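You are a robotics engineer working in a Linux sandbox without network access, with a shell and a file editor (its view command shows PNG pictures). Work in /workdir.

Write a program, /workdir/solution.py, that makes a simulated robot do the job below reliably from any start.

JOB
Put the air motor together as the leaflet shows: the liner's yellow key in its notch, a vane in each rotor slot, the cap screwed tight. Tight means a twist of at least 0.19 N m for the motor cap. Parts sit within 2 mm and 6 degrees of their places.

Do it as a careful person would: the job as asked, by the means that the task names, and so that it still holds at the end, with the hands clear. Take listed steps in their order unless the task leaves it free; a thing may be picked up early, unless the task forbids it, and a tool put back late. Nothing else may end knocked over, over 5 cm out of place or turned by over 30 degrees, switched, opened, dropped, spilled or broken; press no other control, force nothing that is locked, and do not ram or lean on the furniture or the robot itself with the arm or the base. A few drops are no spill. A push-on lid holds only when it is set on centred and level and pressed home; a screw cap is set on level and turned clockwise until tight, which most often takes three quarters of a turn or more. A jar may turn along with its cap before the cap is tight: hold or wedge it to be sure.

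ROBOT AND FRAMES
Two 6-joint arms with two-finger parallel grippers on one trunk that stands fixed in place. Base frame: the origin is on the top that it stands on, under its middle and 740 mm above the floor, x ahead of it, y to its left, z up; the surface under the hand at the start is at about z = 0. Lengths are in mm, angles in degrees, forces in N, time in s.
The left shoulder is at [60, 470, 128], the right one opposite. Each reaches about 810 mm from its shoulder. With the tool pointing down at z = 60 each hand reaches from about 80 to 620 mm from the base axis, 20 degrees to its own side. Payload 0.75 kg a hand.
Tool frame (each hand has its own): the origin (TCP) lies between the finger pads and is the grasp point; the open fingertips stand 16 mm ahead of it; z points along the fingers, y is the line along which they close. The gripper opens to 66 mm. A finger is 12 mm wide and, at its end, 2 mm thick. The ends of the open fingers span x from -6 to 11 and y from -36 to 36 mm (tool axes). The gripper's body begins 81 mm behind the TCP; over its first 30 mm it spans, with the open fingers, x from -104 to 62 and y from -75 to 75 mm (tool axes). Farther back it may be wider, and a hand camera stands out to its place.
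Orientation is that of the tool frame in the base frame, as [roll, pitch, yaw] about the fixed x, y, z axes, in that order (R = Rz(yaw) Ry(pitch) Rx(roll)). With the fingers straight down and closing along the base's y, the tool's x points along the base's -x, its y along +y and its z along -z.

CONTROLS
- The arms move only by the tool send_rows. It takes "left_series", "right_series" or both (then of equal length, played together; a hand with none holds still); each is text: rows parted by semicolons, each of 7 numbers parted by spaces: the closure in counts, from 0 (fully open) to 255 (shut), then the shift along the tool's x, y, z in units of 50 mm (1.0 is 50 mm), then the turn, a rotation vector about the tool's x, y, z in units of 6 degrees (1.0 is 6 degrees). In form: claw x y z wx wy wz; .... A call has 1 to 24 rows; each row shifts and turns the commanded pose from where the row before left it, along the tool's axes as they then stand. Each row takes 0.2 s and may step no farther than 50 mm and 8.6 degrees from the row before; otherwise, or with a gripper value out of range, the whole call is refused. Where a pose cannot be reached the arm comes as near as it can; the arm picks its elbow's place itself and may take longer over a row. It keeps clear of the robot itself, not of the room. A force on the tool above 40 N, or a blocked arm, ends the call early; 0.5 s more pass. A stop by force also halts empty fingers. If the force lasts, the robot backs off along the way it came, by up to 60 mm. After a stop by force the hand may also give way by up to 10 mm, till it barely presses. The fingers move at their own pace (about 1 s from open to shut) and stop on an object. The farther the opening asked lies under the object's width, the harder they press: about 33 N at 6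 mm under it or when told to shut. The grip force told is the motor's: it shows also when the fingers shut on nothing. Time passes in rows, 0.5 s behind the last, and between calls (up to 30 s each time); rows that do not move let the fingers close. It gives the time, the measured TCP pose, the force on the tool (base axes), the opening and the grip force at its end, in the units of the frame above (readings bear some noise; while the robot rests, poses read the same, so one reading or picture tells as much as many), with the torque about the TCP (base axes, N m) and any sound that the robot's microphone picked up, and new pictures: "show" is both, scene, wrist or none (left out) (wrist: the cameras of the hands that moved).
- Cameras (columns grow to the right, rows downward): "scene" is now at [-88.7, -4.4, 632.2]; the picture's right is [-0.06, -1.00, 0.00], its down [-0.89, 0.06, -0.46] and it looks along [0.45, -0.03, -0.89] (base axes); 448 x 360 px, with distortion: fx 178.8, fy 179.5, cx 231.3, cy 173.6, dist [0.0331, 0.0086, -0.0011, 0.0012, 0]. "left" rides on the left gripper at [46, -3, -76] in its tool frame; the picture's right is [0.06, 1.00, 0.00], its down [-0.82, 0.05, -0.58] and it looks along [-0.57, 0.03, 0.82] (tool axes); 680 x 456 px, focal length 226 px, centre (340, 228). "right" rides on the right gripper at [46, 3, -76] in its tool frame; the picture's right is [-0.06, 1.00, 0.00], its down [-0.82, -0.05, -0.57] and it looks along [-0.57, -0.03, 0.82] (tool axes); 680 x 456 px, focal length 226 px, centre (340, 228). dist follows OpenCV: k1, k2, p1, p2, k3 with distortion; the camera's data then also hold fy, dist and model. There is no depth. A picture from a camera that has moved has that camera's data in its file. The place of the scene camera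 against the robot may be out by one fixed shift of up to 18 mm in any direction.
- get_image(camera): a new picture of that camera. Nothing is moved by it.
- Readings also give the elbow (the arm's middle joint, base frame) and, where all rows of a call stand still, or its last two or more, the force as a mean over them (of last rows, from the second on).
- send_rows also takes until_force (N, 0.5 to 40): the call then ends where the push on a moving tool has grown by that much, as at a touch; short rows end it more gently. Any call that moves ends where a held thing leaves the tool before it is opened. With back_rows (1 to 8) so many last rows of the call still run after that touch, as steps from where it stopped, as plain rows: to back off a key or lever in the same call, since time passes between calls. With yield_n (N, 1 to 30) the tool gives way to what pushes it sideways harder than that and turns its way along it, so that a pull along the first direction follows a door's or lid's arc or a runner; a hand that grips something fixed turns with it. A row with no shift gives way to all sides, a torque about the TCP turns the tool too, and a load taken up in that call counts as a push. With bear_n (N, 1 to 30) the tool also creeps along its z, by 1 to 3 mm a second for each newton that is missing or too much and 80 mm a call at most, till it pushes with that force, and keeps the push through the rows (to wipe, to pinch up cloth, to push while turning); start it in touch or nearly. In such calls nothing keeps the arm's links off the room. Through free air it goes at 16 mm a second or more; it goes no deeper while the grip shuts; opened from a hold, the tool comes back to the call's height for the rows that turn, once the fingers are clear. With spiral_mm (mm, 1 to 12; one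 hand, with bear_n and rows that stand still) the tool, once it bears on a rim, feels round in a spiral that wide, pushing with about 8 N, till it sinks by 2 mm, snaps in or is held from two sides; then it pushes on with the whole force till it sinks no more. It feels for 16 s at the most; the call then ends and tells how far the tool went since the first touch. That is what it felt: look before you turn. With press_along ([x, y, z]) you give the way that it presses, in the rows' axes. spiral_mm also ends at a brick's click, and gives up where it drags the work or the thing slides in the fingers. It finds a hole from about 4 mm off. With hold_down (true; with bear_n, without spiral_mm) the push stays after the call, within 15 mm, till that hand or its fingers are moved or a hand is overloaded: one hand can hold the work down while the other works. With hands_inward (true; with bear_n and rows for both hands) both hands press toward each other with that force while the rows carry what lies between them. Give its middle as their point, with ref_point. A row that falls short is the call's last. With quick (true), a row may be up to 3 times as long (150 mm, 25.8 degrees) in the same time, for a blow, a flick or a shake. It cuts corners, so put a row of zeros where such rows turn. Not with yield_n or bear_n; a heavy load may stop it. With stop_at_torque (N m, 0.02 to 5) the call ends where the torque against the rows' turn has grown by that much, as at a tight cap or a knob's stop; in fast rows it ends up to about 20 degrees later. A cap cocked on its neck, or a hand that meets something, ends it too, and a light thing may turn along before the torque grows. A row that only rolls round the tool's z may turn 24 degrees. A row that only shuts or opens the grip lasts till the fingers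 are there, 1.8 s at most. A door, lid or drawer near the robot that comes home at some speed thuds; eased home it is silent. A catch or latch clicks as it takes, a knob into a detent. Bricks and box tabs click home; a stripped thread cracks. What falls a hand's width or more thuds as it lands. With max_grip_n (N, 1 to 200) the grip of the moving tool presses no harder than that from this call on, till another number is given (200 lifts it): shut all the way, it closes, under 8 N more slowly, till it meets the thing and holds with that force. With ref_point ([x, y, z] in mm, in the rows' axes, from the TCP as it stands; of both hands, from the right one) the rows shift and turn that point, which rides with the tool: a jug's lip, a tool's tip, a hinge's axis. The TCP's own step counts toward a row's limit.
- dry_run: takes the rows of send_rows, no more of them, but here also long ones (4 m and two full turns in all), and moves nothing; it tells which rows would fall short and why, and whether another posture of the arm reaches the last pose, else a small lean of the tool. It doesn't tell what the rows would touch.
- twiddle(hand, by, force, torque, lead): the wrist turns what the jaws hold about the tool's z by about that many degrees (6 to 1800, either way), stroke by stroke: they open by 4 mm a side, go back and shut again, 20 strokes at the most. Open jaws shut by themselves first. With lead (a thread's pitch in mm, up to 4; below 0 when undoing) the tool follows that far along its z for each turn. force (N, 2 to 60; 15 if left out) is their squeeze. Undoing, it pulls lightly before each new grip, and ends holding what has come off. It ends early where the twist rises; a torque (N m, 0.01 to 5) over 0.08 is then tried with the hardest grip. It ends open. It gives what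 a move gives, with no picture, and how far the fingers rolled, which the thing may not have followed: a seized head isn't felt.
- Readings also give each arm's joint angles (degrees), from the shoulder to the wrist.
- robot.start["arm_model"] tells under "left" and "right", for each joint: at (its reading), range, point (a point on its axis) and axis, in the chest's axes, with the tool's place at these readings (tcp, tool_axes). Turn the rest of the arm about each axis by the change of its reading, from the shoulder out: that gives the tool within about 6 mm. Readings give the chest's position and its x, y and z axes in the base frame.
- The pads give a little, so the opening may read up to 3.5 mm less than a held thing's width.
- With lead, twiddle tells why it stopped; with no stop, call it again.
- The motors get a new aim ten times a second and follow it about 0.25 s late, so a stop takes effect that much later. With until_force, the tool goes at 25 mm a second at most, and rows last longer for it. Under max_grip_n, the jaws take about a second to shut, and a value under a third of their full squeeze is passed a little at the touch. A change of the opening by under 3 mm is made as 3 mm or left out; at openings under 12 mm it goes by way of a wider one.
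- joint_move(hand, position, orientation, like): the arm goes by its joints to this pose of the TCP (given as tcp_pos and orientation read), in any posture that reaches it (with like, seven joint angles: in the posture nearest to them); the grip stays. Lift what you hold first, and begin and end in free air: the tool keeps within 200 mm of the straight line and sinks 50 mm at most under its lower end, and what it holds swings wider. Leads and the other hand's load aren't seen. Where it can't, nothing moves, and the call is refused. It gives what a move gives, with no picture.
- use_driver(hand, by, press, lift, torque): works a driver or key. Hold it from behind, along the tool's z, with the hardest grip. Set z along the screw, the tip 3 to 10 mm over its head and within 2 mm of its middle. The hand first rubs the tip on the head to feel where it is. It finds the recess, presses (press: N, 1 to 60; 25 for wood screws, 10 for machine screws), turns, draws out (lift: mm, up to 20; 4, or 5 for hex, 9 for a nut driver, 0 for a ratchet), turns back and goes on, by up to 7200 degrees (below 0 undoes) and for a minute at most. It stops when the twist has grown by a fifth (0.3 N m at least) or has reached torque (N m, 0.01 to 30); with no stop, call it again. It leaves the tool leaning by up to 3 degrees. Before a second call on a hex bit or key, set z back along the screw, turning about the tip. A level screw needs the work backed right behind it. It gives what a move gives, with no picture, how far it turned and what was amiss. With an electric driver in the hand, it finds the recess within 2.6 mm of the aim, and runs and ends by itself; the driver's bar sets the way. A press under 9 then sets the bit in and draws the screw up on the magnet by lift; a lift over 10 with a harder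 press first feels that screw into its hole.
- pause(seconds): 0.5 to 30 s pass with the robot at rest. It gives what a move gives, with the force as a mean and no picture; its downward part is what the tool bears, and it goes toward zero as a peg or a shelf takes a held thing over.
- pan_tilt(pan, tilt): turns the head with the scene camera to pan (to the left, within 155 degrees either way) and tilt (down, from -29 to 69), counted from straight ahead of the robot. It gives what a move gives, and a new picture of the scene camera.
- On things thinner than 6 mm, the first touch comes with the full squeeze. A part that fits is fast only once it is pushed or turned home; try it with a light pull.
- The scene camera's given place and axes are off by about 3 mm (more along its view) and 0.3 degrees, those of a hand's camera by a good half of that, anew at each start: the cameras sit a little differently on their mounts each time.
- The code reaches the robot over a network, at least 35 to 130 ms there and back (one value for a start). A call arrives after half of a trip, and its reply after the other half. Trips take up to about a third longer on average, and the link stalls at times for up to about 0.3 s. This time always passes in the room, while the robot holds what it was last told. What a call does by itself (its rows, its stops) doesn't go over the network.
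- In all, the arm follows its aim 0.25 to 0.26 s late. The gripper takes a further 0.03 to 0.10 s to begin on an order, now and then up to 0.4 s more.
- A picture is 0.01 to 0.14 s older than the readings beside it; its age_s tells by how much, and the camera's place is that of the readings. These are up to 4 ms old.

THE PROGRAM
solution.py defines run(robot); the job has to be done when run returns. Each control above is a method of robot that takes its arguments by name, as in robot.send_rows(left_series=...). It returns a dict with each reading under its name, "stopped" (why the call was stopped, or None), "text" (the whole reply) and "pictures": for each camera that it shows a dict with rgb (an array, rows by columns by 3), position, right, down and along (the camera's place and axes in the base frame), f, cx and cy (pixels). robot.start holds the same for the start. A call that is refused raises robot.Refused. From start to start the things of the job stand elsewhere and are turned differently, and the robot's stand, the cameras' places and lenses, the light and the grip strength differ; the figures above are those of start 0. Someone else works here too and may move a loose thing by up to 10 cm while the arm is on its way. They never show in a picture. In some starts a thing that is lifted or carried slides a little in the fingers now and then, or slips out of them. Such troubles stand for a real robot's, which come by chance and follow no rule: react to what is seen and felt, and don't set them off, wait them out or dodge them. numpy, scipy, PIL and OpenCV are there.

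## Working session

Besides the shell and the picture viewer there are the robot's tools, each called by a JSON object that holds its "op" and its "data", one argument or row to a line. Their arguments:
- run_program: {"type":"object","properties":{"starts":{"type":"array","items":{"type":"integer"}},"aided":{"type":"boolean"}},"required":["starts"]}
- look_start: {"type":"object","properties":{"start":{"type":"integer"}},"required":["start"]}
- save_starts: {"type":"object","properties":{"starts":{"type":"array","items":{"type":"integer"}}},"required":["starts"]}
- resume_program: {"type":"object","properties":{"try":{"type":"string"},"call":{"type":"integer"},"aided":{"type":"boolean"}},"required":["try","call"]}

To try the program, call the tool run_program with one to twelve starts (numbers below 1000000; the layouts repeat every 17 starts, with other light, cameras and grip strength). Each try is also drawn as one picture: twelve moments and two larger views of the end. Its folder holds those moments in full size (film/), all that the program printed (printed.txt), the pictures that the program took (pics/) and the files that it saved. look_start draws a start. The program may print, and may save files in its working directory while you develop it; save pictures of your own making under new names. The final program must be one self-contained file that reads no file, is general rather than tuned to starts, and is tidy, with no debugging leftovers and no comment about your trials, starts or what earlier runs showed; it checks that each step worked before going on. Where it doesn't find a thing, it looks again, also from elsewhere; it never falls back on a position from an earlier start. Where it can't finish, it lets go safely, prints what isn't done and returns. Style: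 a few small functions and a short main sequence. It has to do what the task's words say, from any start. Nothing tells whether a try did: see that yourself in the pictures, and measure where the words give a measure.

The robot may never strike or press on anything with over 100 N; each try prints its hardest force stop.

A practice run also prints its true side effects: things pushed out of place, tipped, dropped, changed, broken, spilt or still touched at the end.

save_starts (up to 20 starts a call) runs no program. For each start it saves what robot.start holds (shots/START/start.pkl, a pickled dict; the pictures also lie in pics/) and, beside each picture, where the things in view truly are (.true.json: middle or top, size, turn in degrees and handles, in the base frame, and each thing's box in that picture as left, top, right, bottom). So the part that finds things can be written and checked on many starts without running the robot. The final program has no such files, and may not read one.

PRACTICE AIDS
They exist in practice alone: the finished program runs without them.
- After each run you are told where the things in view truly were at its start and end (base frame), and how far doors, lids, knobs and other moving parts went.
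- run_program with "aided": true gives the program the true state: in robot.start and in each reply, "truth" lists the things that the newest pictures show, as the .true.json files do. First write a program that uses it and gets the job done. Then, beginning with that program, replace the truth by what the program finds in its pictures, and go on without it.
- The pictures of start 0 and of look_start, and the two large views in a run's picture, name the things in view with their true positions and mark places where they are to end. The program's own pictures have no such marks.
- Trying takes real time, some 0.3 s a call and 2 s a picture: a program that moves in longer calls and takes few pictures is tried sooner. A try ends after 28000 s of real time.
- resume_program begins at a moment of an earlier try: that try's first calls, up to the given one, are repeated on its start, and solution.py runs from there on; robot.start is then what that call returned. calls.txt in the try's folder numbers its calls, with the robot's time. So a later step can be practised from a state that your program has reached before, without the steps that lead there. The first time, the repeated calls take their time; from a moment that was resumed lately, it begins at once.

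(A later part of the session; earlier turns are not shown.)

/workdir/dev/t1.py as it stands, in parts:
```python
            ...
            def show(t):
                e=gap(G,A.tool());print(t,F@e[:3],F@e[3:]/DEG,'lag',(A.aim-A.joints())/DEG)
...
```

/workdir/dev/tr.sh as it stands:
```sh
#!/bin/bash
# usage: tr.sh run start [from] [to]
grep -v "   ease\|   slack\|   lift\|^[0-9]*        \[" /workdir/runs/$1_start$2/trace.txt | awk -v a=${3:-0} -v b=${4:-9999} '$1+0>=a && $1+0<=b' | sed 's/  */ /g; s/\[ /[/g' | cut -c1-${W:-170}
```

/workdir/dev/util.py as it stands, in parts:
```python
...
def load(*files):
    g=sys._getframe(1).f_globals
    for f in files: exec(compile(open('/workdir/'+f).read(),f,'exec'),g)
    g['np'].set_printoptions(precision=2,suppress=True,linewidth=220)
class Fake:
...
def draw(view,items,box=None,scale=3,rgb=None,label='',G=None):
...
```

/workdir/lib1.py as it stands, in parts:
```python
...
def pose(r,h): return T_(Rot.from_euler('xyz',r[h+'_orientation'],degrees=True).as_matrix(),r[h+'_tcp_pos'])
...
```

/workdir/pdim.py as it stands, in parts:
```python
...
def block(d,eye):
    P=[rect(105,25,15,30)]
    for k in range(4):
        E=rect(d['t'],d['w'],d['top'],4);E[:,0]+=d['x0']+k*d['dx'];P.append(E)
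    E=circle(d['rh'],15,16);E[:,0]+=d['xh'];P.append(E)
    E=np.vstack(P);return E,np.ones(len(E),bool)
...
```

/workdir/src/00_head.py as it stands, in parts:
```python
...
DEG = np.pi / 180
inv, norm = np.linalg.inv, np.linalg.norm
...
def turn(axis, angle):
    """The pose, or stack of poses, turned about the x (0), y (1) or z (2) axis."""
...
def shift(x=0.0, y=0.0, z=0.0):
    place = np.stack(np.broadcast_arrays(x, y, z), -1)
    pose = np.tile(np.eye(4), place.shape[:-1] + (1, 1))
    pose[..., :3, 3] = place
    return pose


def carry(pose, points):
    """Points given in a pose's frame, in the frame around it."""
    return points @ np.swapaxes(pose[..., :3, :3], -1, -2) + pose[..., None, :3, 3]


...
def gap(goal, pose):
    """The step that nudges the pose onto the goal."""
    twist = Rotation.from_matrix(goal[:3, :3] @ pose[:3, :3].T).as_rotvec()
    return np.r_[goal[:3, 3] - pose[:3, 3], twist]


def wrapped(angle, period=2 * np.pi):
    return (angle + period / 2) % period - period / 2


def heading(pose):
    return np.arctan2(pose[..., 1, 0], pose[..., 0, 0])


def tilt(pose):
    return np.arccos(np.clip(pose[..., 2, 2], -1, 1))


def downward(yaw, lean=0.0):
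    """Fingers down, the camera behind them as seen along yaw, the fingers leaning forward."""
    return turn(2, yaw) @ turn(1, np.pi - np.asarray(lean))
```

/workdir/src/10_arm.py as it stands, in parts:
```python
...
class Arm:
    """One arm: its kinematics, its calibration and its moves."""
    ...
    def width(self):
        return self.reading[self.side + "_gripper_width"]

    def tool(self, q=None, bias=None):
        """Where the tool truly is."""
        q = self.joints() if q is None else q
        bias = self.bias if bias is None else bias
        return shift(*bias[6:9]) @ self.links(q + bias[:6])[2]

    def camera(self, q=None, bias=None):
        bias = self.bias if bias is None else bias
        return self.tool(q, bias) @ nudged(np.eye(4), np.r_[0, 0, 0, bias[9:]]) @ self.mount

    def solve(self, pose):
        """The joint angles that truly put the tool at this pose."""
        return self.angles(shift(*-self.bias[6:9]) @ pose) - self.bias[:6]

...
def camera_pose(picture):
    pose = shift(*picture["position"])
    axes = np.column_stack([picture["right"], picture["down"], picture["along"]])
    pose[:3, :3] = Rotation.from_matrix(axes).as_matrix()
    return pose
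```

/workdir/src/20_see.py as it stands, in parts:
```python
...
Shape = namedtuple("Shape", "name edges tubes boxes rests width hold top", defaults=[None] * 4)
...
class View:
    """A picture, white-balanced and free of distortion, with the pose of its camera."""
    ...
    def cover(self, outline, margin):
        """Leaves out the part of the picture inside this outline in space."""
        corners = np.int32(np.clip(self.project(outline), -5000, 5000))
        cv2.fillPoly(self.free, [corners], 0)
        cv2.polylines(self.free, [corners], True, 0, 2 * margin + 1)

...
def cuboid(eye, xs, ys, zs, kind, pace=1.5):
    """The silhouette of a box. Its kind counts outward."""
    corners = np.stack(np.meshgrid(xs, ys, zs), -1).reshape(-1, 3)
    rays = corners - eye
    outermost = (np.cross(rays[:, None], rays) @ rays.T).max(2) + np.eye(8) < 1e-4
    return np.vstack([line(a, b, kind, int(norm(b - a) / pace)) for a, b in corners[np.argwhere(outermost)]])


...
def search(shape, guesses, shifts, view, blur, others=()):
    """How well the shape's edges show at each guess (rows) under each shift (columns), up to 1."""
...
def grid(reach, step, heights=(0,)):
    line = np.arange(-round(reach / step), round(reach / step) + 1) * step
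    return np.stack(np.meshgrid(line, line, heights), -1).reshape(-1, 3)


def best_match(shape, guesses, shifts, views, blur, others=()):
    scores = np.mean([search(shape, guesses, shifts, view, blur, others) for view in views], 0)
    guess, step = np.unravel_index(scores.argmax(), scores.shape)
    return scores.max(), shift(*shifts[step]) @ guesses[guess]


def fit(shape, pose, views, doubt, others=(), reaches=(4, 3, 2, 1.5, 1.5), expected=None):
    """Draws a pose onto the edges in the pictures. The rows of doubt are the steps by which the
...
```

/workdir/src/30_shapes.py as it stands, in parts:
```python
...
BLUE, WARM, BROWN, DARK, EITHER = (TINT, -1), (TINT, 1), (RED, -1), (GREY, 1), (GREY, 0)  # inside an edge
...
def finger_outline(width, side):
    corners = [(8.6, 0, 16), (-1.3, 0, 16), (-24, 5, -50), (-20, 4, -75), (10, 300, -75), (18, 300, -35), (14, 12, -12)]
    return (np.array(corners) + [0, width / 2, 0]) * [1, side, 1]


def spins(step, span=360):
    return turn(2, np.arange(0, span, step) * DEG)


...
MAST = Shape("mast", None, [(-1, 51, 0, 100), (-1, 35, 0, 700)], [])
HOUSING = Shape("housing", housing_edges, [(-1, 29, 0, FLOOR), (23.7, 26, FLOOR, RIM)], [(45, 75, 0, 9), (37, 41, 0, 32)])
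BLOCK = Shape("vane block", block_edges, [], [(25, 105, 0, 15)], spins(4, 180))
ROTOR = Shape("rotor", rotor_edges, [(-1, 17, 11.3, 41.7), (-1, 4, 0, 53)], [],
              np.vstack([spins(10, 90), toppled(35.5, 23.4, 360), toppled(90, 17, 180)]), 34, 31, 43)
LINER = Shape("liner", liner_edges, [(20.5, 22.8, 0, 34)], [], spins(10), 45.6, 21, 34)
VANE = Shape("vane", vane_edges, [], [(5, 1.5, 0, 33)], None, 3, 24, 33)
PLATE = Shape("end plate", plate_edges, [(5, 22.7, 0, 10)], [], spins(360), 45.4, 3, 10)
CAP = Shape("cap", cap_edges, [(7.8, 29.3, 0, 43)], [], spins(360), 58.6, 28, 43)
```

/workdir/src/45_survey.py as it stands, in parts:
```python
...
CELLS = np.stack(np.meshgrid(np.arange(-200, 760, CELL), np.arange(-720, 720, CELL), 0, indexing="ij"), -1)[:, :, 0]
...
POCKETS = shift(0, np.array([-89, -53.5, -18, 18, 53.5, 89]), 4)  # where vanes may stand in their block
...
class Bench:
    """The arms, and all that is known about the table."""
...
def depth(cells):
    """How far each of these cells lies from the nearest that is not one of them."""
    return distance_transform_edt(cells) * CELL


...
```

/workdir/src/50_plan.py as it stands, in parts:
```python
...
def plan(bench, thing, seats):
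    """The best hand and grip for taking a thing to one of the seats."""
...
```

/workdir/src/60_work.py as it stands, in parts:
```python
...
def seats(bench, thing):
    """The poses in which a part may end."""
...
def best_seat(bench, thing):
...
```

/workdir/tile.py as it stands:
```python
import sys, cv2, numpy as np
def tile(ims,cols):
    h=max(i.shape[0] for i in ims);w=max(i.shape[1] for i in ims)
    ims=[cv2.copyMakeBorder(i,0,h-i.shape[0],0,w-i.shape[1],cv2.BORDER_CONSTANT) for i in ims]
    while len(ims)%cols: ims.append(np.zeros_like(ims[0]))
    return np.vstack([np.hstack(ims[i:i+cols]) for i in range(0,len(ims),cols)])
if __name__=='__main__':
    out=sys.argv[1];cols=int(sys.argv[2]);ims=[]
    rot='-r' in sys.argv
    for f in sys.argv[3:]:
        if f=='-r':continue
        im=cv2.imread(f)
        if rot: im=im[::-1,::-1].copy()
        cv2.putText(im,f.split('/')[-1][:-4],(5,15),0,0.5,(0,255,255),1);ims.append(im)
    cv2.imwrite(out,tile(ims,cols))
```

```bash
cd /workdir; dev/tr.sh 022 16 | head -30; dev/tr.sh 022 7 | sed -n '8,60p' | cut -c1-150; ls runs/022_start16 runs/022_start16/film
```

```text
50 pick_out cap 0.94 [305. -343. 0.] 0 0
50 pick_out end plate 0.94 [168. -64. 0.] 0 0
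50 pick_out vane block 0.84 [323. 165. 0.] 156 0
50 pick_out liner 0.77 [288. -221. 0.] -20 0
50 [660. -480. 0.] 0.06 0.6
50 [388. -28. 0.] 0.29 0.22
50 [540. -612. 0.] -0.12 0.49
50 pick_out rotor 0.29 [358.5 -31. 17. ] 90 90
50 vanes [0.03 0.03 0.67 0.6 0.68 0.71]
50 TROUBLE no hand can take the rotor to the motor
51 in place [0.88 0.96 0.92 0.82]
51 TROUBLE no hand can take the rotor to the motor
52 in place [0.88 0.96 0.93 0.82]
52 TROUBLE no hand can take the rotor to the motor
53 in place [0.88 0.96 0.92 0.82]
53 TROUBLE no hand can take the rotor to the motor
54 in place [0.88 0.96 0.92 0.83]
54 TROUBLE no hand can take the rotor to the motor
55 in place [0.88 0.96 0.92 0.82]
55 TROUBLE no hand can take the rotor to the motor
55 Traceback (most recent call last):
 File "solution.py", line 1222, in run
 try: _run(Counted(robot))
 ~~~~^^^^^^^^^^^^^^^^
 File "solution.py", line 1188, in run
 install(bench, part)
 ~~~~~~~^^^^^^^^^^^^^
 File "solution.py", line 1127, in install
 raise Trouble(f"the {thing.shape.name} could not be fitted")
<run_path>.Trouble: the rotor could not be fitted
50 pick_out rotor 0.44 [408. 227. 0.] 60 0
50 vanes [0.52 0.53 0.67 0.67 0.03 0.01]
50 plan rotor 1.67 left lean 15 q [-31.71 13.43 110.04 -10.91 45.02 35.47]
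54 sight rotor 0.66 [0.85 0.87 -0.28 -0. 0.04 -5.4 ] tilt 0 T[404, 225, 27] y55 t0
54 plan rotor 1.34 left lean 15 q [-30.89 13.93 109.34 -12.7 46.25 42.73]
61 sight rotor 0.82 [0.29 -0.18 0.03 0.04 0.03 0.32] tilt 0 T[404, 225, 27] y55 t0
67 grip 33.4 33.2 [0.12 0.17 0.53 0.16 0.12 -0.23]
77 held rotor 0.88 0.47 [0.09 -0.15 0.16 0.35 0.41 0.02] w 33.4 T[407, 224, 58] y55 t0
81 held rotor 0.77 0.41 [0.26 -0.15 -0.09 0.24 0.15 0.25] w 33.4 T[329, -43, 134] y67 t2
81 housing 0.82 [0.17 -0.08 0.25 0. -0. 0.03]
87 held rotor 0.83 0.83 [0.02 0.01 -0.1 -0.01 -0.1 0.18] w 33.4 T[344, -50, 92] y68 t1
87 gate [1.1 -0.63 -0.87 -0.98 -0.38 0.3 ] q [-61.84 42.07 48.58 2.4 76.66 -9.08]
102 housing 0.85 [0.02 0.25 -0.03 -0. -0. 0.04]
102 rotor 0.8 [0.2 -0.07 -0.04 -0.01 0. 0.14]
102 height rotor -2.5 0.6 [0.6 0.6 0.58 0.56 0.52 0.45 0.21 0.22 0.22 0.18 0.16 0.15 0.09 0.11 0.14 0.13]
102 done T[345, -50, 79] y68 t0
105 in place [0.91 0.9 0.93 0.87]
105 plan liner 1.08 right lean 0 q [43.18 24.16 93.91 -2.49 63.48 -134.29]
109 sight liner 0.88 [-1.78 0.92 -0.45 -0.12 -0.01 20.8 ] tilt 0 T[384, -173, 17] y119 t0
109 plan liner 0.93 right lean 0 q [43.45 24.08 94.14 -2.62 63.38 -139.76]
117 sight liner 0.8 [-0.36 0.26 0.65 -0.04 -0.03 -2.08] tilt 0 T[384, -173, 17] y119 t0
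122 grip 45.3 32.8 [-0.92 0.76 0.22 -0.15 0.39 1.98]
131 held liner 0.77 0.77 [-0.04 -0.05 -0.05 0.18 0.6 0.37] w 45.3 T[384, -170, 47] y119 t0
135 held liner 0.84 0.84 [-0.03 -0.13 1.06 -0.12 0.43 -0.19] w 45.3 T[344, -69, 169] y-90 t1
135 housing 0.75 [-0.35 -0.31 -0. 0. -0. -0.04]
135 rotor 0.61 [-0.18 -0.04 -0.01 0.02 -0.01 -1.04]
143 held liner 0.83 0.82 [-0.12 -0.08 -0.04 0.24 -0.88 0.24] w 45.3 T[343, -49, 113] y-90 t1
143 gate [-0.06 -0.34 2.46 1.21 0.08 0.25] q [56.4 33.51 58.86 -3.72 89.63 81.96]
163 housing 0.81 [0.18 0.13 0.01 0. -0. 0. ]
163 rotor 0.72 [0.01 0.01 0.11 0. -0.01 1.25]
163 height liner -1.0 0.68 [0.61 0.66 0.65 0.6 0.54 0.46 0.41 0.39 0.34 0.31 0.3 0.23 0.23 0.21 0.21 0.18]
163 done T[343, -50, 79] y-91 t0
166 in place [0.91 0.9 0.93]
166 plan vane 2.59 left lean 20 q [-50.94 19.68 102.73 -19.02 70.32 -50.75]
170 block 0.96 [1.65 -0.41 -0.34 -0. -0. 0.05]
170 sight vane 0.91 [-0.11 3.15 -0.07 0.2 0.06 0.19] tilt 0 T[239, 142, 21] y9 t0 T[237, 157, 8] y-81 t0
170 plan vane 2.22 left lean 20 q [-50.55 19.62 102.93 -18.9 70.4 -50.68]
177 block 0.96 [-0.24 0.2 0.02 -0. 0. -0.06]
177 sight vane 0.97 [-0.19 -0.02 -0.06 0.2 0.11 0.11] tilt 0 T[239, 142, 21] y9 t0 T[237, 157, 8] y-81 t0
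182 grip 1.8 33.0 [0.27 0.19 -0.98 0.21 -0.02 -0. ]
191 held vane 0.0 0.0 [0. 0. -0. 0. 0. -0.] w 1.8 T[239, 140, 51] y10 t1 T[237, 157, 8] y-81 t0
191 TROUBLE the vane can't be made out in the fingers
199 held vane 0.0 0.0 [-0. 0. 0. 0. -0. 0.] w 1.8 T[332, -31, 172] y68 t2 T[237, 157, 8] y-81 t0
199 TROUBLE the vane can't be made out in the fingers
203 held vane 0.0 0.54 [3.93 -0.29 9.23 -0.24 16.86 -0.05] w 1.8 T[333, -30, 173] y69 t1 T[237, 157, 8] y-81 t0
203 housing 0.7 [0.91 -0.69 0.61 0. 0. 0.02]
203 rotor 0.68 [-0.31 0.34 0.07 -0.01 -0.01 -0.24]
203 TROUBLE the vane can't be brought to its seat as it is held
204 TROUBLE the vane can't be brought to its seat as it is held
204 TROUBLE the vane can't be brought to its seat as it is held
204 TROUBLE the vane can't be brought to its seat as it is held
204 Traceback (most recent call last):
 File "solution.py", line 1222, in run
runs/022_start16:
calls.txt
film
film.png
log.pkl
pics
printed.txt
solution.py
trace.txt

runs/022_start16/film:
00_0s.png
01_9s.png
02_16s.png
03_28s.png
04_41s.png
05_47s.png
06_59s.png
07_64s.png
08_81s.png
09_82s.png
10_82s.png
11_82s.png
```

```bash
cd /workdir; python3 - <<'E'
import json,glob
for s in range(17):
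    d=json.load(open(glob.glob(f'/workdir/shots/{s}/pics/*scene*.true.json')[0]))
    print(s,' | '.join(f"{t['name'].split()[-1][:5]} {t['centre'][0]:.0f},{t['centre'][1]:.0f} y{t['yaw']:.0f}"+(f" t{t['tilt']}" if t.get('tilt') else '') for t in d['things'] if not (t['name'].startswith('vane') and 'block' not in t['name']) and 'vane' != t['name'].split()[-1]))
print(json.dumps([t for t in d['things'] if 'leaf' in t['name']]))
E
```

```text
0 rotor 211,37 y-149 | liner 414,-102 y23 | plate 405,-232 y168 | cap 252,-175 y152 | block 261,234 y-107 | leafl 602,-15 y-88
1 rotor 151,203 y-105 | liner 277,-75 y13 | plate 327,-175 y75 | cap 426,-54 y71 | block 258,250 y-79 | torch 715,-420 y-105 | leafl 654,153 y-90 | noteb 675,530 y-84
2 rotor 443,-28 y-49 | liner 172,-275 y147 | plate 372,-284 y-154 | cap 271,-120 y-136 | block 401,121 y-61 | leafl 635,-113 y-89
3 rotor 165,287 y-98 | liner 423,28 y101 | plate 424,-190 y179 | cap 132,-346 y150 | block 272,246 y-94 | torch 665,-470 y-105 | leafl 635,95 y-86 | noteb 625,480 y-84
4 rotor 244,-9 y-23 | liner 305,-244 y-145 | plate 372,-40 y87 | cap 85,-75 y102 | block 273,133 y-118 | leafl 538,8 y-84 | noteb 525,380 y-84
5 rotor 279,244 y-103 | liner 196,-361 y-84 | plate 179,-71 y-18 | cap 30,103 y80 | torch 565,-420 y-105 | block 189,235 y-76 | noteb 525,530 y-84 | tape 565,-820 y-90
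6 rotor 199,95 y108 | liner 276,63 y50 | plate 173,-191 y0 | cap 185,-286 y93 | block 304,241 y-56 | leafl 503,-124 y-93 | noteb 625,430 y-84
7 rotor 404,225 y55 | liner 384,-173 y119 | plate 306,-349 y13 | cap 264,-50 y-98 | block 237,157 y-81 | leafl 623,-127 y-73
8 rotor 198,199 y5 | liner 90,-160 y170 | plate 200,-147 y72 | cap 260,-247 y-165 | torch 515,-470 y-105 | block 100,260 y-101 | noteb 475,480 y-84
9 rotor 132,3 y-15 | liner 214,181 y126 | plate 226,-345 y-38 | cap 94,-146 y-67 | block 326,265 y-93 | leafl 607,57 y-89
10 rotor 334,109 y-27 | liner 138,21 y159 | plate 332,8 y-1 | cap 113,-235 y-28 | torch 615,-470 y-105 | block 115,258 y-99 | noteb 575,480 y-84
11 rotor 101,123 y143 | liner 335,-30 y65 | plate 264,-210 y107 | cap 194,-78 y-23 | block 263,220 y-55 | leafl 559,25 y-84 | noteb 575,530 y-84
12 rotor 336,315 y17 | liner 116,36 y-154 | plate 115,-242 y148 | cap 337,-267 y-109 | torch 615,-470 y-105 | block 182,291 y-95 | noteb 575,480 y-84
13 rotor 181,113 y59 | liner 422,129 y121 | plate 379,-162 y82 | cap 463,-31 y-107 | block 294,226 y-102 | leafl 631,16 y-88
14 rotor 375,217 y169 | liner 102,-71 y54 | plate 258,-217 y-113 | cap 322,-48 y145 | block 124,229 y-94 | leafl 552,117 y-81 | noteb 575,530 y-84
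15 rotor 316,52 y176 | liner 220,-241 y-12 | plate 307,-207 y-165 | cap 229,-517 y76 | leafl 504,-205 y-77 | block 129,160 y-116 | noteb 575,380 y-84
16 rotor 385,-35 y-88 t90 | liner 282,-226 y-107 | plate 169,-65 y-60 | cap 298,-349 y172 | block 328,159 y-114 | leafl 559,-133 y-106 | noteb 625,380 y-84
[{"name": "leaflet", "centre": [559.0, -133.0, 133.0], "size": [420.0, 193.0, 265.0], "yaw": -106.0, "tilt": 0, "foot_top_z": [0.0, 265.0], "box": [167, 57, 284, 146]}]
```

```bash
cd /workdir; cat > dev/reach.py <<'E'
from util import *
load('src/00_head.py','src/10_arm.py','src/20_see.py','src/30_shapes.py','src/40_calib.py','src/45_survey.py','src/50_plan.py','src/60_work.py')
def trace(*a): pass
import os
def bench_for(s):
    start=pickle.load(open(f'shots/{s}/start.pkl','rb'))
    T={t['name']:t for t in json.load(open(glob.glob(f'/workdir/shots/{s}/pics/*scene*.true.json')[0]))['things']}
    B=Bench(Fake(start))
    f=f'/tmp/H{s}.npy'
    if not os.path.exists(f):
        p=start['pictures']['scene'];v=View(p,camera_pose(p),np.median(p['rgb'][100:200,140:300],(0,1)))
        guesses=[shift(x,y)@turn(2,yaw*DEG) for x in (150,250,350,450) for y in (-200,-100,0,100,200) for yaw in (0,)]
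        np.save(f,best_match(HOUSING,guesses,grid(50,4),[v],1.0)[1])
    B.housing.pose=np.load(f)
    for th,n,dy in ((B.rotor,'slotted rotor',0),(B.liner,'cylinder liner',90),(B.plate,'brass end plate',0),(B.cap,'motor cap',0),(B.block,'vane block',90)):
        t=T[n];th.pose=shift(*t['centre'][:2])@turn(2,(t['yaw']+dy)*DEG)
        if t.get('tilt'): th.pose=shift(*t['centre'][:2],17)@turn(1,90*DEG)@shift(z=-26.5)
    for v,p in zip(B.vanes,(B.block.pose@POCKETS)[:4]): v.pose=p
    cov=np.zeros(CELLS.shape[:2],bool)
    for n,t in T.items():
        if n.split()[-1] in('leaflet','torch','notebook','tape'):
            q=carry(inv(shift(*t['centre'][:2])@turn(2,t['yaw']*DEG)),CELLS);cov|=(np.abs(q[...,0])<t['size'][0]/2+8)&(np.abs(q[...,1])<t['size'][1]/2+8)
    for y in(470,-470): cov|=norm(CELLS-[60,y,0],axis=-1)<70
    cov|=CELLS[...,0]<-40
    B.heights=np.minimum(45+1.5*depth(cov),280)*cov
    for A in B.arms: A.aim=A.solve(shift(300,420*A.sign,270)@downward(0))
    return B
if __name__=='__main__':
  for s in range(17):
    B=bench_for(s);out=[];t0=time.time()
    for th in B.parts:
        try:
            p=plan(B,th,seats(B,th));g=p.pose@p.grip
            out.append(f"{p.effort:.1f}{p.arm.side[0]}{np.arcsin(-g[2,0])/DEG:.0f}")
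            th.arm,th.held=p.arm,inv(p.grip);th.pose=best_seat(B,th);th.arm=None
        except Trouble as e: out.append('XXX');th.pose=seats(B,th)[0]
        B.fitted.append(th)
    print(s,B.housing.pose[:2,3],*out,round(time.time()-t0,1))
E
cd /workdir; python3 dev/reach.py
```

```text
0 [342. -52.] 0.5r0 1.1r10 2.5l-20 2.6l20 3.3l-25 1.8l15 0.5r0 0.6r0 1.1
1 [338.  52.] 0.5l0 1.8l-10 0.6l0 0.7l0 0.6l0 0.6l0 1.7r15 1.7r15 0.9
2 [286.   0.] 1.1r10 1.3r0 2.2l10 0.7l0 0.7l0 0.8l5 0.6r5 0.6r5 0.6
3 [286.  -4.] 0.6l0 2.9l10 0.7l5 0.7l5 0.6l0 0.6l0 0.5r0 0.5r0 0.4
4 [ 190. -100.] 0.5r0 0.8r0 1.1r0 1.5l15 2.0l15 2.1l20 0.6r0 1.9r0 1.1
5 [186.  52.] 0.5l0 0.8r5 1.2l10 0.7l0 0.7l0 0.7l0 0.6l5 1.4l-10 0.5
6 [286. -44.] 0.9l10 2.3r-10 1.1l10 1.3l10 1.6l15 1.8l15 0.5r0 0.5r0 1.0
7 [342. -56.] 1.8l15 1.2r0 1.4r10 2.2l15 3.5l-25 2.8l-20 0.5r0 0.9r10 1.2
8 [142.   0.] 0.5l0 1.3r0 0.7l0 1.4l-10 0.7l-5 1.6l0 0.5r0 0.5r0 0.6
9 [246.   0.] 0.6r0 0.8l0 0.6l0 0.6l0 0.6l0 0.6l0 0.5r0 0.5r0 0.5
10 [230.   0.] 0.5l0 1.7l0 0.7l0 0.7l0 0.7l0 0.7l0 0.7l-5 0.5r0 0.5
11 [234.  48.] 0.5l0 1.3r10 0.7l0 0.7l0 0.7l0 0.8l0 0.8r10 0.8l5 0.8
12 [238.   0.] 0.5l0 4.6l0 0.6l0 0.6l0 0.6l0 0.6l0 0.5r0 0.5r0 0.4
13 [338.  48.] 0.5l0 1.2l10 0.7l5 0.6l0 0.6l0 0.6l0 1.6r15 1.6r15 0.7
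14 [242.  56.] 0.5l0 2.9r25 0.8l5 0.7l0 0.7l0 0.7l0 0.9r10 0.9r10 0.8
15 [242. -96.] 1.0r10 0.7r5 3.8r-25 2.3r-15 3.3l-25 2.0l15 0.8r0 0.5r0 1.0
16 [294. -96.] XXX 0.6r0 3.5l-25 3.6l-25 2.6l20 4.6l-30 0.5r0 0.5r0 0.7
```

```bash
cd /workdir; cat > dev/show.py <<'E'
from util import *
load('src/00_head.py','src/10_arm.py','src/20_see.py','src/30_shapes.py')
SH={s.name:s for s in (MAST,HOUSING,BLOCK,ROTOR,LINER,VANE,PLATE,CAP)}
def views(run,s):
    start,log,H,cal=pickle.load(open(f'runs/{run}_start{s}/log.pkl','rb'))
    arms={}
    for k,side in enumerate(('left','right')):
        A=arms[side]=Arm(Fake(start),side);A.bias=cal[k][0];A.mount=cal[k][1]
    out=[]
    for e in log:
        if e[0]=='scene':
            p=e[1]
            if p['rgb'].ndim<3: p['rgb']=cv2.imdecode(p['rgb'],1)
            v=View(p,shift(*(e[2] if len(e)>2 and int(run)>22 else (0,0,0)))@camera_pose(p),np.median(p['rgb'][100:200,140:300],(0,1)));v.rgb=p['rgb'];v.name='scene';v.t=None;v.truth=[];v.n=e[-1] if int(run)>22 else 0
        else:
            A=arms[e[0]];A.reading=e[2];p=e[2]['pictures'][A.side]
            if p['rgb'].ndim<3: p['rgb']=cv2.imdecode(p['rgb'],1)
            v=View(p,A.camera(),A.white);v.rgb=p['rgb'];v.name=e[1];v.t=e[3] if len(e)>3 else None;v.truth=e[2].get('truth',[]);v.tool=A.tool();v.side=A.side;v.width=A.width()
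            if len(e)>5: v.things=[(SH[n],q) for n,q in e[4] if n in SH];v.n=e[5];v.items=[(SH.get(n,VANE),q) for n,q in e[3]]
            for sg in (1,-1): v.cover(carry(A.tool(),finger_outline(A.width(),sg)),3)
        v.start=s;out.append(v)
    return H,out
if __name__=='__main__':   # show.py run start n n n ...
    H,V=views(sys.argv[1],sys.argv[2]);ns=[int(a) for a in sys.argv[3:]];ims=[]
    for v in V:
        if v.n in ns:
            if getattr(v,'items',None): ims.append(draw(v,[(s,p,[t for t in v.things if norm(t[1]-p)>8]) for s,p in v.items],box=(220,165),scale=2,label=f'{v.n} {v.name}'))
            else: ims.append(cv2.resize(v.rgb[...,::-1],(440,330),interpolation=cv2.INTER_AREA))
    cv2.imwrite('view/a.png',tile(ims,min(3,len(ims))))
E
cat > dev/key.py <<'E'
from show import *
def key_edges(eye): return cuboid(eye, (-25.8, -22.7), (-3.5, 3.5), (0.9, 13), WARM, 0.7)
KEY=Shape("key",key_edges,LINER.tubes,[])
for run,s in (('022',12),('022',0),('022',7),('019',3)):
    H,V=views(run,s)
    for v in V:
        if v.name in('sight','held') and v.items[0][0] is LINER:
            p=v.items[0][1];others=[t for t in v.things if t[0] is not LINER]
            T=[t for t in v.truth if 'liner' in t['name']][0]
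            g=p@spins(3);sc=search(KEY,g,grid(0,1),v,1.0,others)[:,0];k=sc.argmax()
            rel=wrapped(np.arctan2(*(v.eye-p[:3,3])[1::-1])-np.radians(T['yaw']+90+180))/DEG
            far=np.abs(wrapped(np.arange(120)*3*DEG-k*3*DEG))>25*DEG
            print(s,v.n,v.name,'rel',round(rel),'fit err',round(wrapped(heading(p)-np.radians(T['yaw']+90))/DEG),'key err',round(wrapped(heading(g[k])-np.radians(T['yaw']+90))/DEG),'score',round(sc[k],2),'2nd',round(sc[far].max(),2))
E
python3 dev/key.py; python3 dev/show.py 022 12 115 121 127 212 220 243
```

```text
12 115 sight rel 65 fit err -36 key err 0 score 0.83 2nd 0.1
12 121 sight rel -64 fit err 1 key err 1 score 0.82 2nd 0.05
12 127 sight rel 61 fit err -1 key err -1 score 0.85 2nd 0.08
12 136 sight rel 56 fit err 0 key err 0 score 0.86 2nd 0.08
12 152 held rel 56 fit err 1 key err 1 score 0.89 2nd 0.08
12 156 held rel 53 fit err 1 key err 1 score 0.83 2nd 0.21
12 163 held rel 55 fit err 1 key err 1 score 0.9 2nd 0.49
0 106 sight rel 4 fit err 1 key err 1 score 0.84 2nd 0.09
0 114 sight rel 2 fit err 1 key err 1 score 0.88 2nd 0.05
0 131 held rel 0 fit err 1 key err 1 score 0.91 2nd 0.05
0 135 held rel 0 fit err 1 key err 1 score 0.92 2nd 0.03
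0 143 held rel 0 fit err 1 key err 1 score 0.92 2nd 0.39
7 109 sight rel -43 fit err 2 key err 2 score 0.8 2nd 0.05
7 117 sight rel -31 fit err 0 key err 0 score 0.81 2nd 0.06
7 131 held rel -31 fit err -1 key err -1 score 0.85 2nd 0.04
7 135 held rel -32 fit err 0 key err 0 score 0.91 2nd 0.26
7 143 held rel -33 fit err 0 key err 0 score 0.92 2nd 0.44
3 116 sight rel 52 fit err 1 key err 1 score 0.84 2nd 0.05
3 122 sight rel 41 fit err 1 key err 1 score 0.86 2nd 0.05
3 142 held rel 42 fit err 1 key err 1 score 0.86 2nd 0.04
3 146 held rel 43 fit err 1 key err 1 score 0.91 2nd 0.12
3 154 held rel 43 fit err 1 key err 1 score 0.91 2nd 0.32
```

View /workdir/view/a.png

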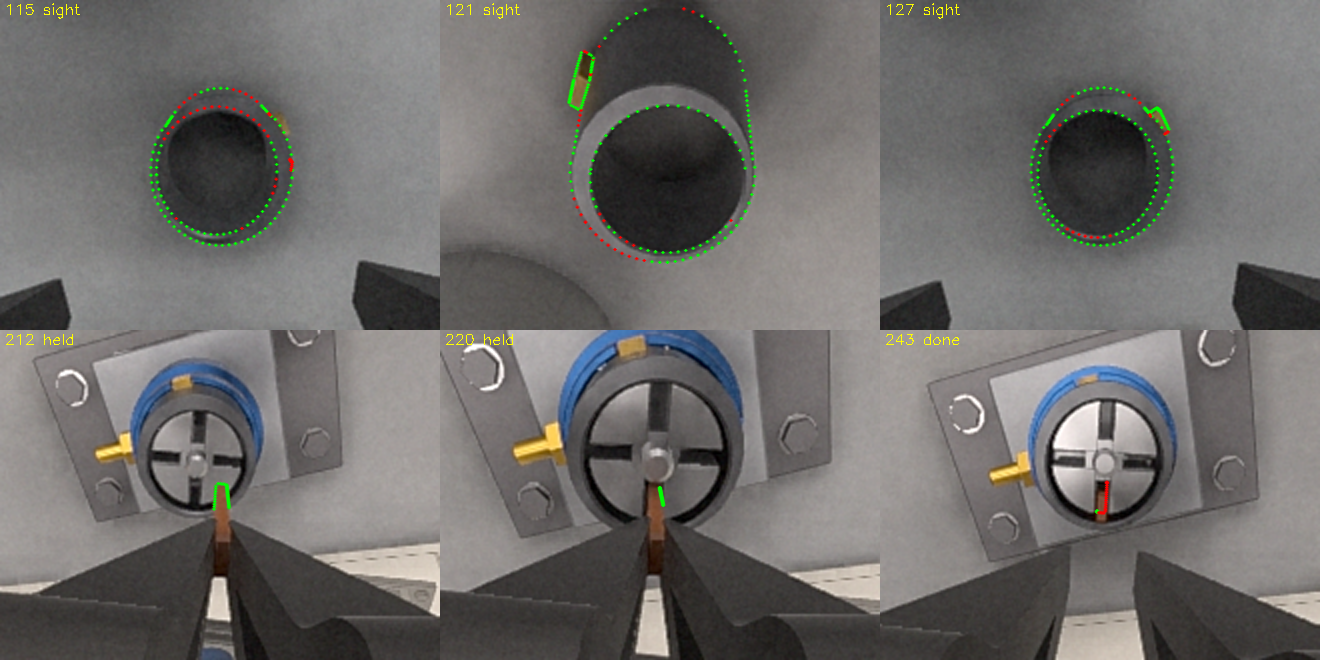

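```bash
cd /workdir; sed -i 's/finger_outline(A.width(),sg)/finger_outline(max(A.width(),9),sg)/' dev/show.py; cat > dev/vane.py <<'E'
from show import *
PAD = shift(3.5, 0, 15);U=np.array([1,1,1,57.3,57.3,57.3]);ims=[]
for run,s in (('022',12),('022',0),('022',7)):
    H,V=views(run,s);held=None;last=None
    for v in V:
        if v.name=='sight' and v.items[0][0] is VANE: held=None
        if v.name=='held' and v.items[0][0] is VANE:
            tool=v.tool;others=v.things
            if held is None: held=inv(tool)@v.items[0][1]
            slips = tool @ PAD @ turn(1, np.arange(-24, 25, 3) * DEG) @ inv(PAD) @ held
            sc,slipped = best_match(VANE, slips, np.outer(np.arange(-8,9),tool[:3,2]), [v], 1.2, others)
            spread = np.diag([0.5, 0.5, 1.5, 0.6 * DEG, 3 * DEG, 0.3 * DEG]) @ np.kron(np.eye(2), tool[:3, :3].T)
            firm, loose = (fit(VANE, guess, [v], spread, others) for guess in (tool @ held, slipped))
            T=min([t for t in v.truth if 'vane' in t['name'] and 'block' not in t['name']],key=lambda t:norm(np.array(t['centre'])-firm.pose[:3,3]))
            c=lambda p:(p@[0,0,16.5,1])[:3]
            print(s,v.n,round(firm.share,2),round(loose.share,2),(gap(inv(tool)@firm.pose,held)*U)[[0,1,2,4]],(gap(inv(tool)@loose.pose,held)*U)[[0,1,2,4]],'| vs truth',(c(firm.pose)-T['centre']).round(1),round(tilt(firm.pose)/DEG),T['tilt'])
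            if (s,v.n) in((12,220),(12,384),(0,191),(0,229),(0,235),(7,199)): ims.append(draw(v,[(VANE,firm.pose,others)],box=(140,110),scale=3,label=f'{s} {v.n}'))
cv2.imwrite('view/a.png',tile(ims,3))
E
python3 dev/vane.py
```

```text
12 208 0.69 0.72 [-0.12  0.13  0.36  0.07] [-3.68  0.52  8.18 -4.58] | vs truth [-8.5  3.5 -0.4] 1 1
12 212 0.84 0.83 [-0.07  0.28  0.22 -0.16] [-3.3   0.68  8.74 -4.92] | vs truth [-4.9  5.3 -1.4] 1 1
12 220 0.73 0.71 [0.04 0.21 0.35 0.05] [-3.85  0.68  7.35 -5.02] | vs truth [-5.3  4.6 -0.8] 2 2
12 222 0.78 0.86 [-0.09  0.24  0.32 -0.02] [-3.44  0.65  8.83 -4.42] | vs truth [-4.9  4.9 -1.3] 10 10
12 230 0.72 0.78 [-0.02  0.25  0.3  -0.25] [-3.31  0.63  8.96 -6.03] | vs truth [-5.5  5.6 -0.6] 8 8
12 268 0.76 0.75 [-0.13  0.12  0.44 -0.09] [-3.69  0.51  8.07 -4.91] | vs truth [-9.   4.2 -0.2] 1 1
12 272 0.62 0.6 [-0.11 -0.07  0.04 -1.14] [-3.46  0.37  8.51 -5.34] | vs truth [-4.6  4.5 -0.7] 1 1
12 280 0.6 0.63 [-0.04  0.13  0.3  -1.06] [-3.79  0.61  7.3  -5.87] | vs truth [-4.9  4.5 -1.5] 0 1
12 322 0.73 0.77 [-0.1   0.12  0.29  0.11] [-3.56  0.47  8.14 -4.8 ] | vs truth [-9.5  3.4 -0.3] 1 1
12 326 0.6 0.64 [-0.07  0.16  0.11 -0.42] [-3.39  0.5   8.5  -6.04] | vs truth [-5.6  4.3 -0.8] 1 1
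12 334 0.8 0.87 [-0.04  0.25 -0.09  0.67] [-3.72  0.74  7.21 -5.08] | vs truth [-4.9  4.5 -0.7] 1 1
12 372 0.79 0.84 [-0.1   0.13  0.33  0.05] [-3.49  0.52  8.54 -4.17] | vs truth [-8.3  3.3 -0.6] 1 1
12 376 0.74 0.84 [-0.21  0.05 -0.13 -1.03] [-3.41  0.42  8.4  -5.06] | vs truth [-4.8  4.7 -0.6] 1 1
12 384 0.66 0.69 [ 0.04  0.27  0.53 -0.02] [1.16 0.24 2.73 4.43] | vs truth [-4.6  4.5 -1.8] 1 1
12 386 0.7 0.87 [-0.18  0.13  0.01 -0.94] [-3.41  0.52  8.66 -5.06] | vs truth [-4.8  4.5 -0.4] 3 3
12 394 0.79 0.82 [-0.04  0.18  0.11 -0.72] [-3.7   0.52  7.54 -6.18] | vs truth [-4.1  4.2 -1.3] 0 1
0 191 0.97 0.92 [0.37 0.11 2.24 1.14] [0.8  0.15 2.54 2.38] | vs truth [-6.7 -1.2 -1.6] 1 0
0 198 0.51 0.49 [ 0.01  0.12  0.27 -0.19] [0.74 0.27 1.15 1.76] | vs truth [-4.2 -1.8 -0.3] 2 1
0 202 0.49 0.47 [0.1  0.03 0.59 0.93] [0.86 0.14 0.54 2.51] | vs truth [-4.  -1.4  1.8] 2 1
0 229 0.51 0.53 [-0.05 -0.08 -0.51 -0.43] [ 0.96 -0.05  1.67  2.74] | vs truth [-2.6 -0.6  2.4] 8 7
0 231 0.53 0.67 [ 0.09 -0.06  0.35  0.34] [0.97 0.12 2.21 3.18] | vs truth [-3.5 -1.7  1.1] 11 11
0 235 0.43 0.31 [-0.04 -0.15 -0.08  0.88] [0.92 0.03 0.13 2.68] | vs truth [-3.3 -1.7  2.7] 11 11
0 239 0.32 0.47 [-0.08 -0.15 -0.27  1.8 ] [ 1.09  0.03 -1.59  2.83] | vs truth [-2.7 -2.6  3. ] 10 11
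0 243 0.05 0.26 [ 0.08 -0.19  0.34 -0.76] [-1.09 -0.12 -6.38 -2.51] | vs truth [-1.3 -2.9  2.2] 12 11
7 191 0.81 0.83 [0.2  0.5  0.76 1.91] [-0.12  0.49  1.8   1.85] | vs truth [ 6.7  1.6 -0.9] 2 1
7 199 0.89 0.89 [-0.18  0.39 -0.3   0.29] [-0.18  0.39 -0.3   0.29] | vs truth [ 6.7  2.8 -0.1] 1 2
7 203 0.62 0.62 [-0.53  0.24 -1.62  0.31] [-0.23  0.28 -2.7   0.14] | vs truth [6.9 1.7 1.3] 1 1
```

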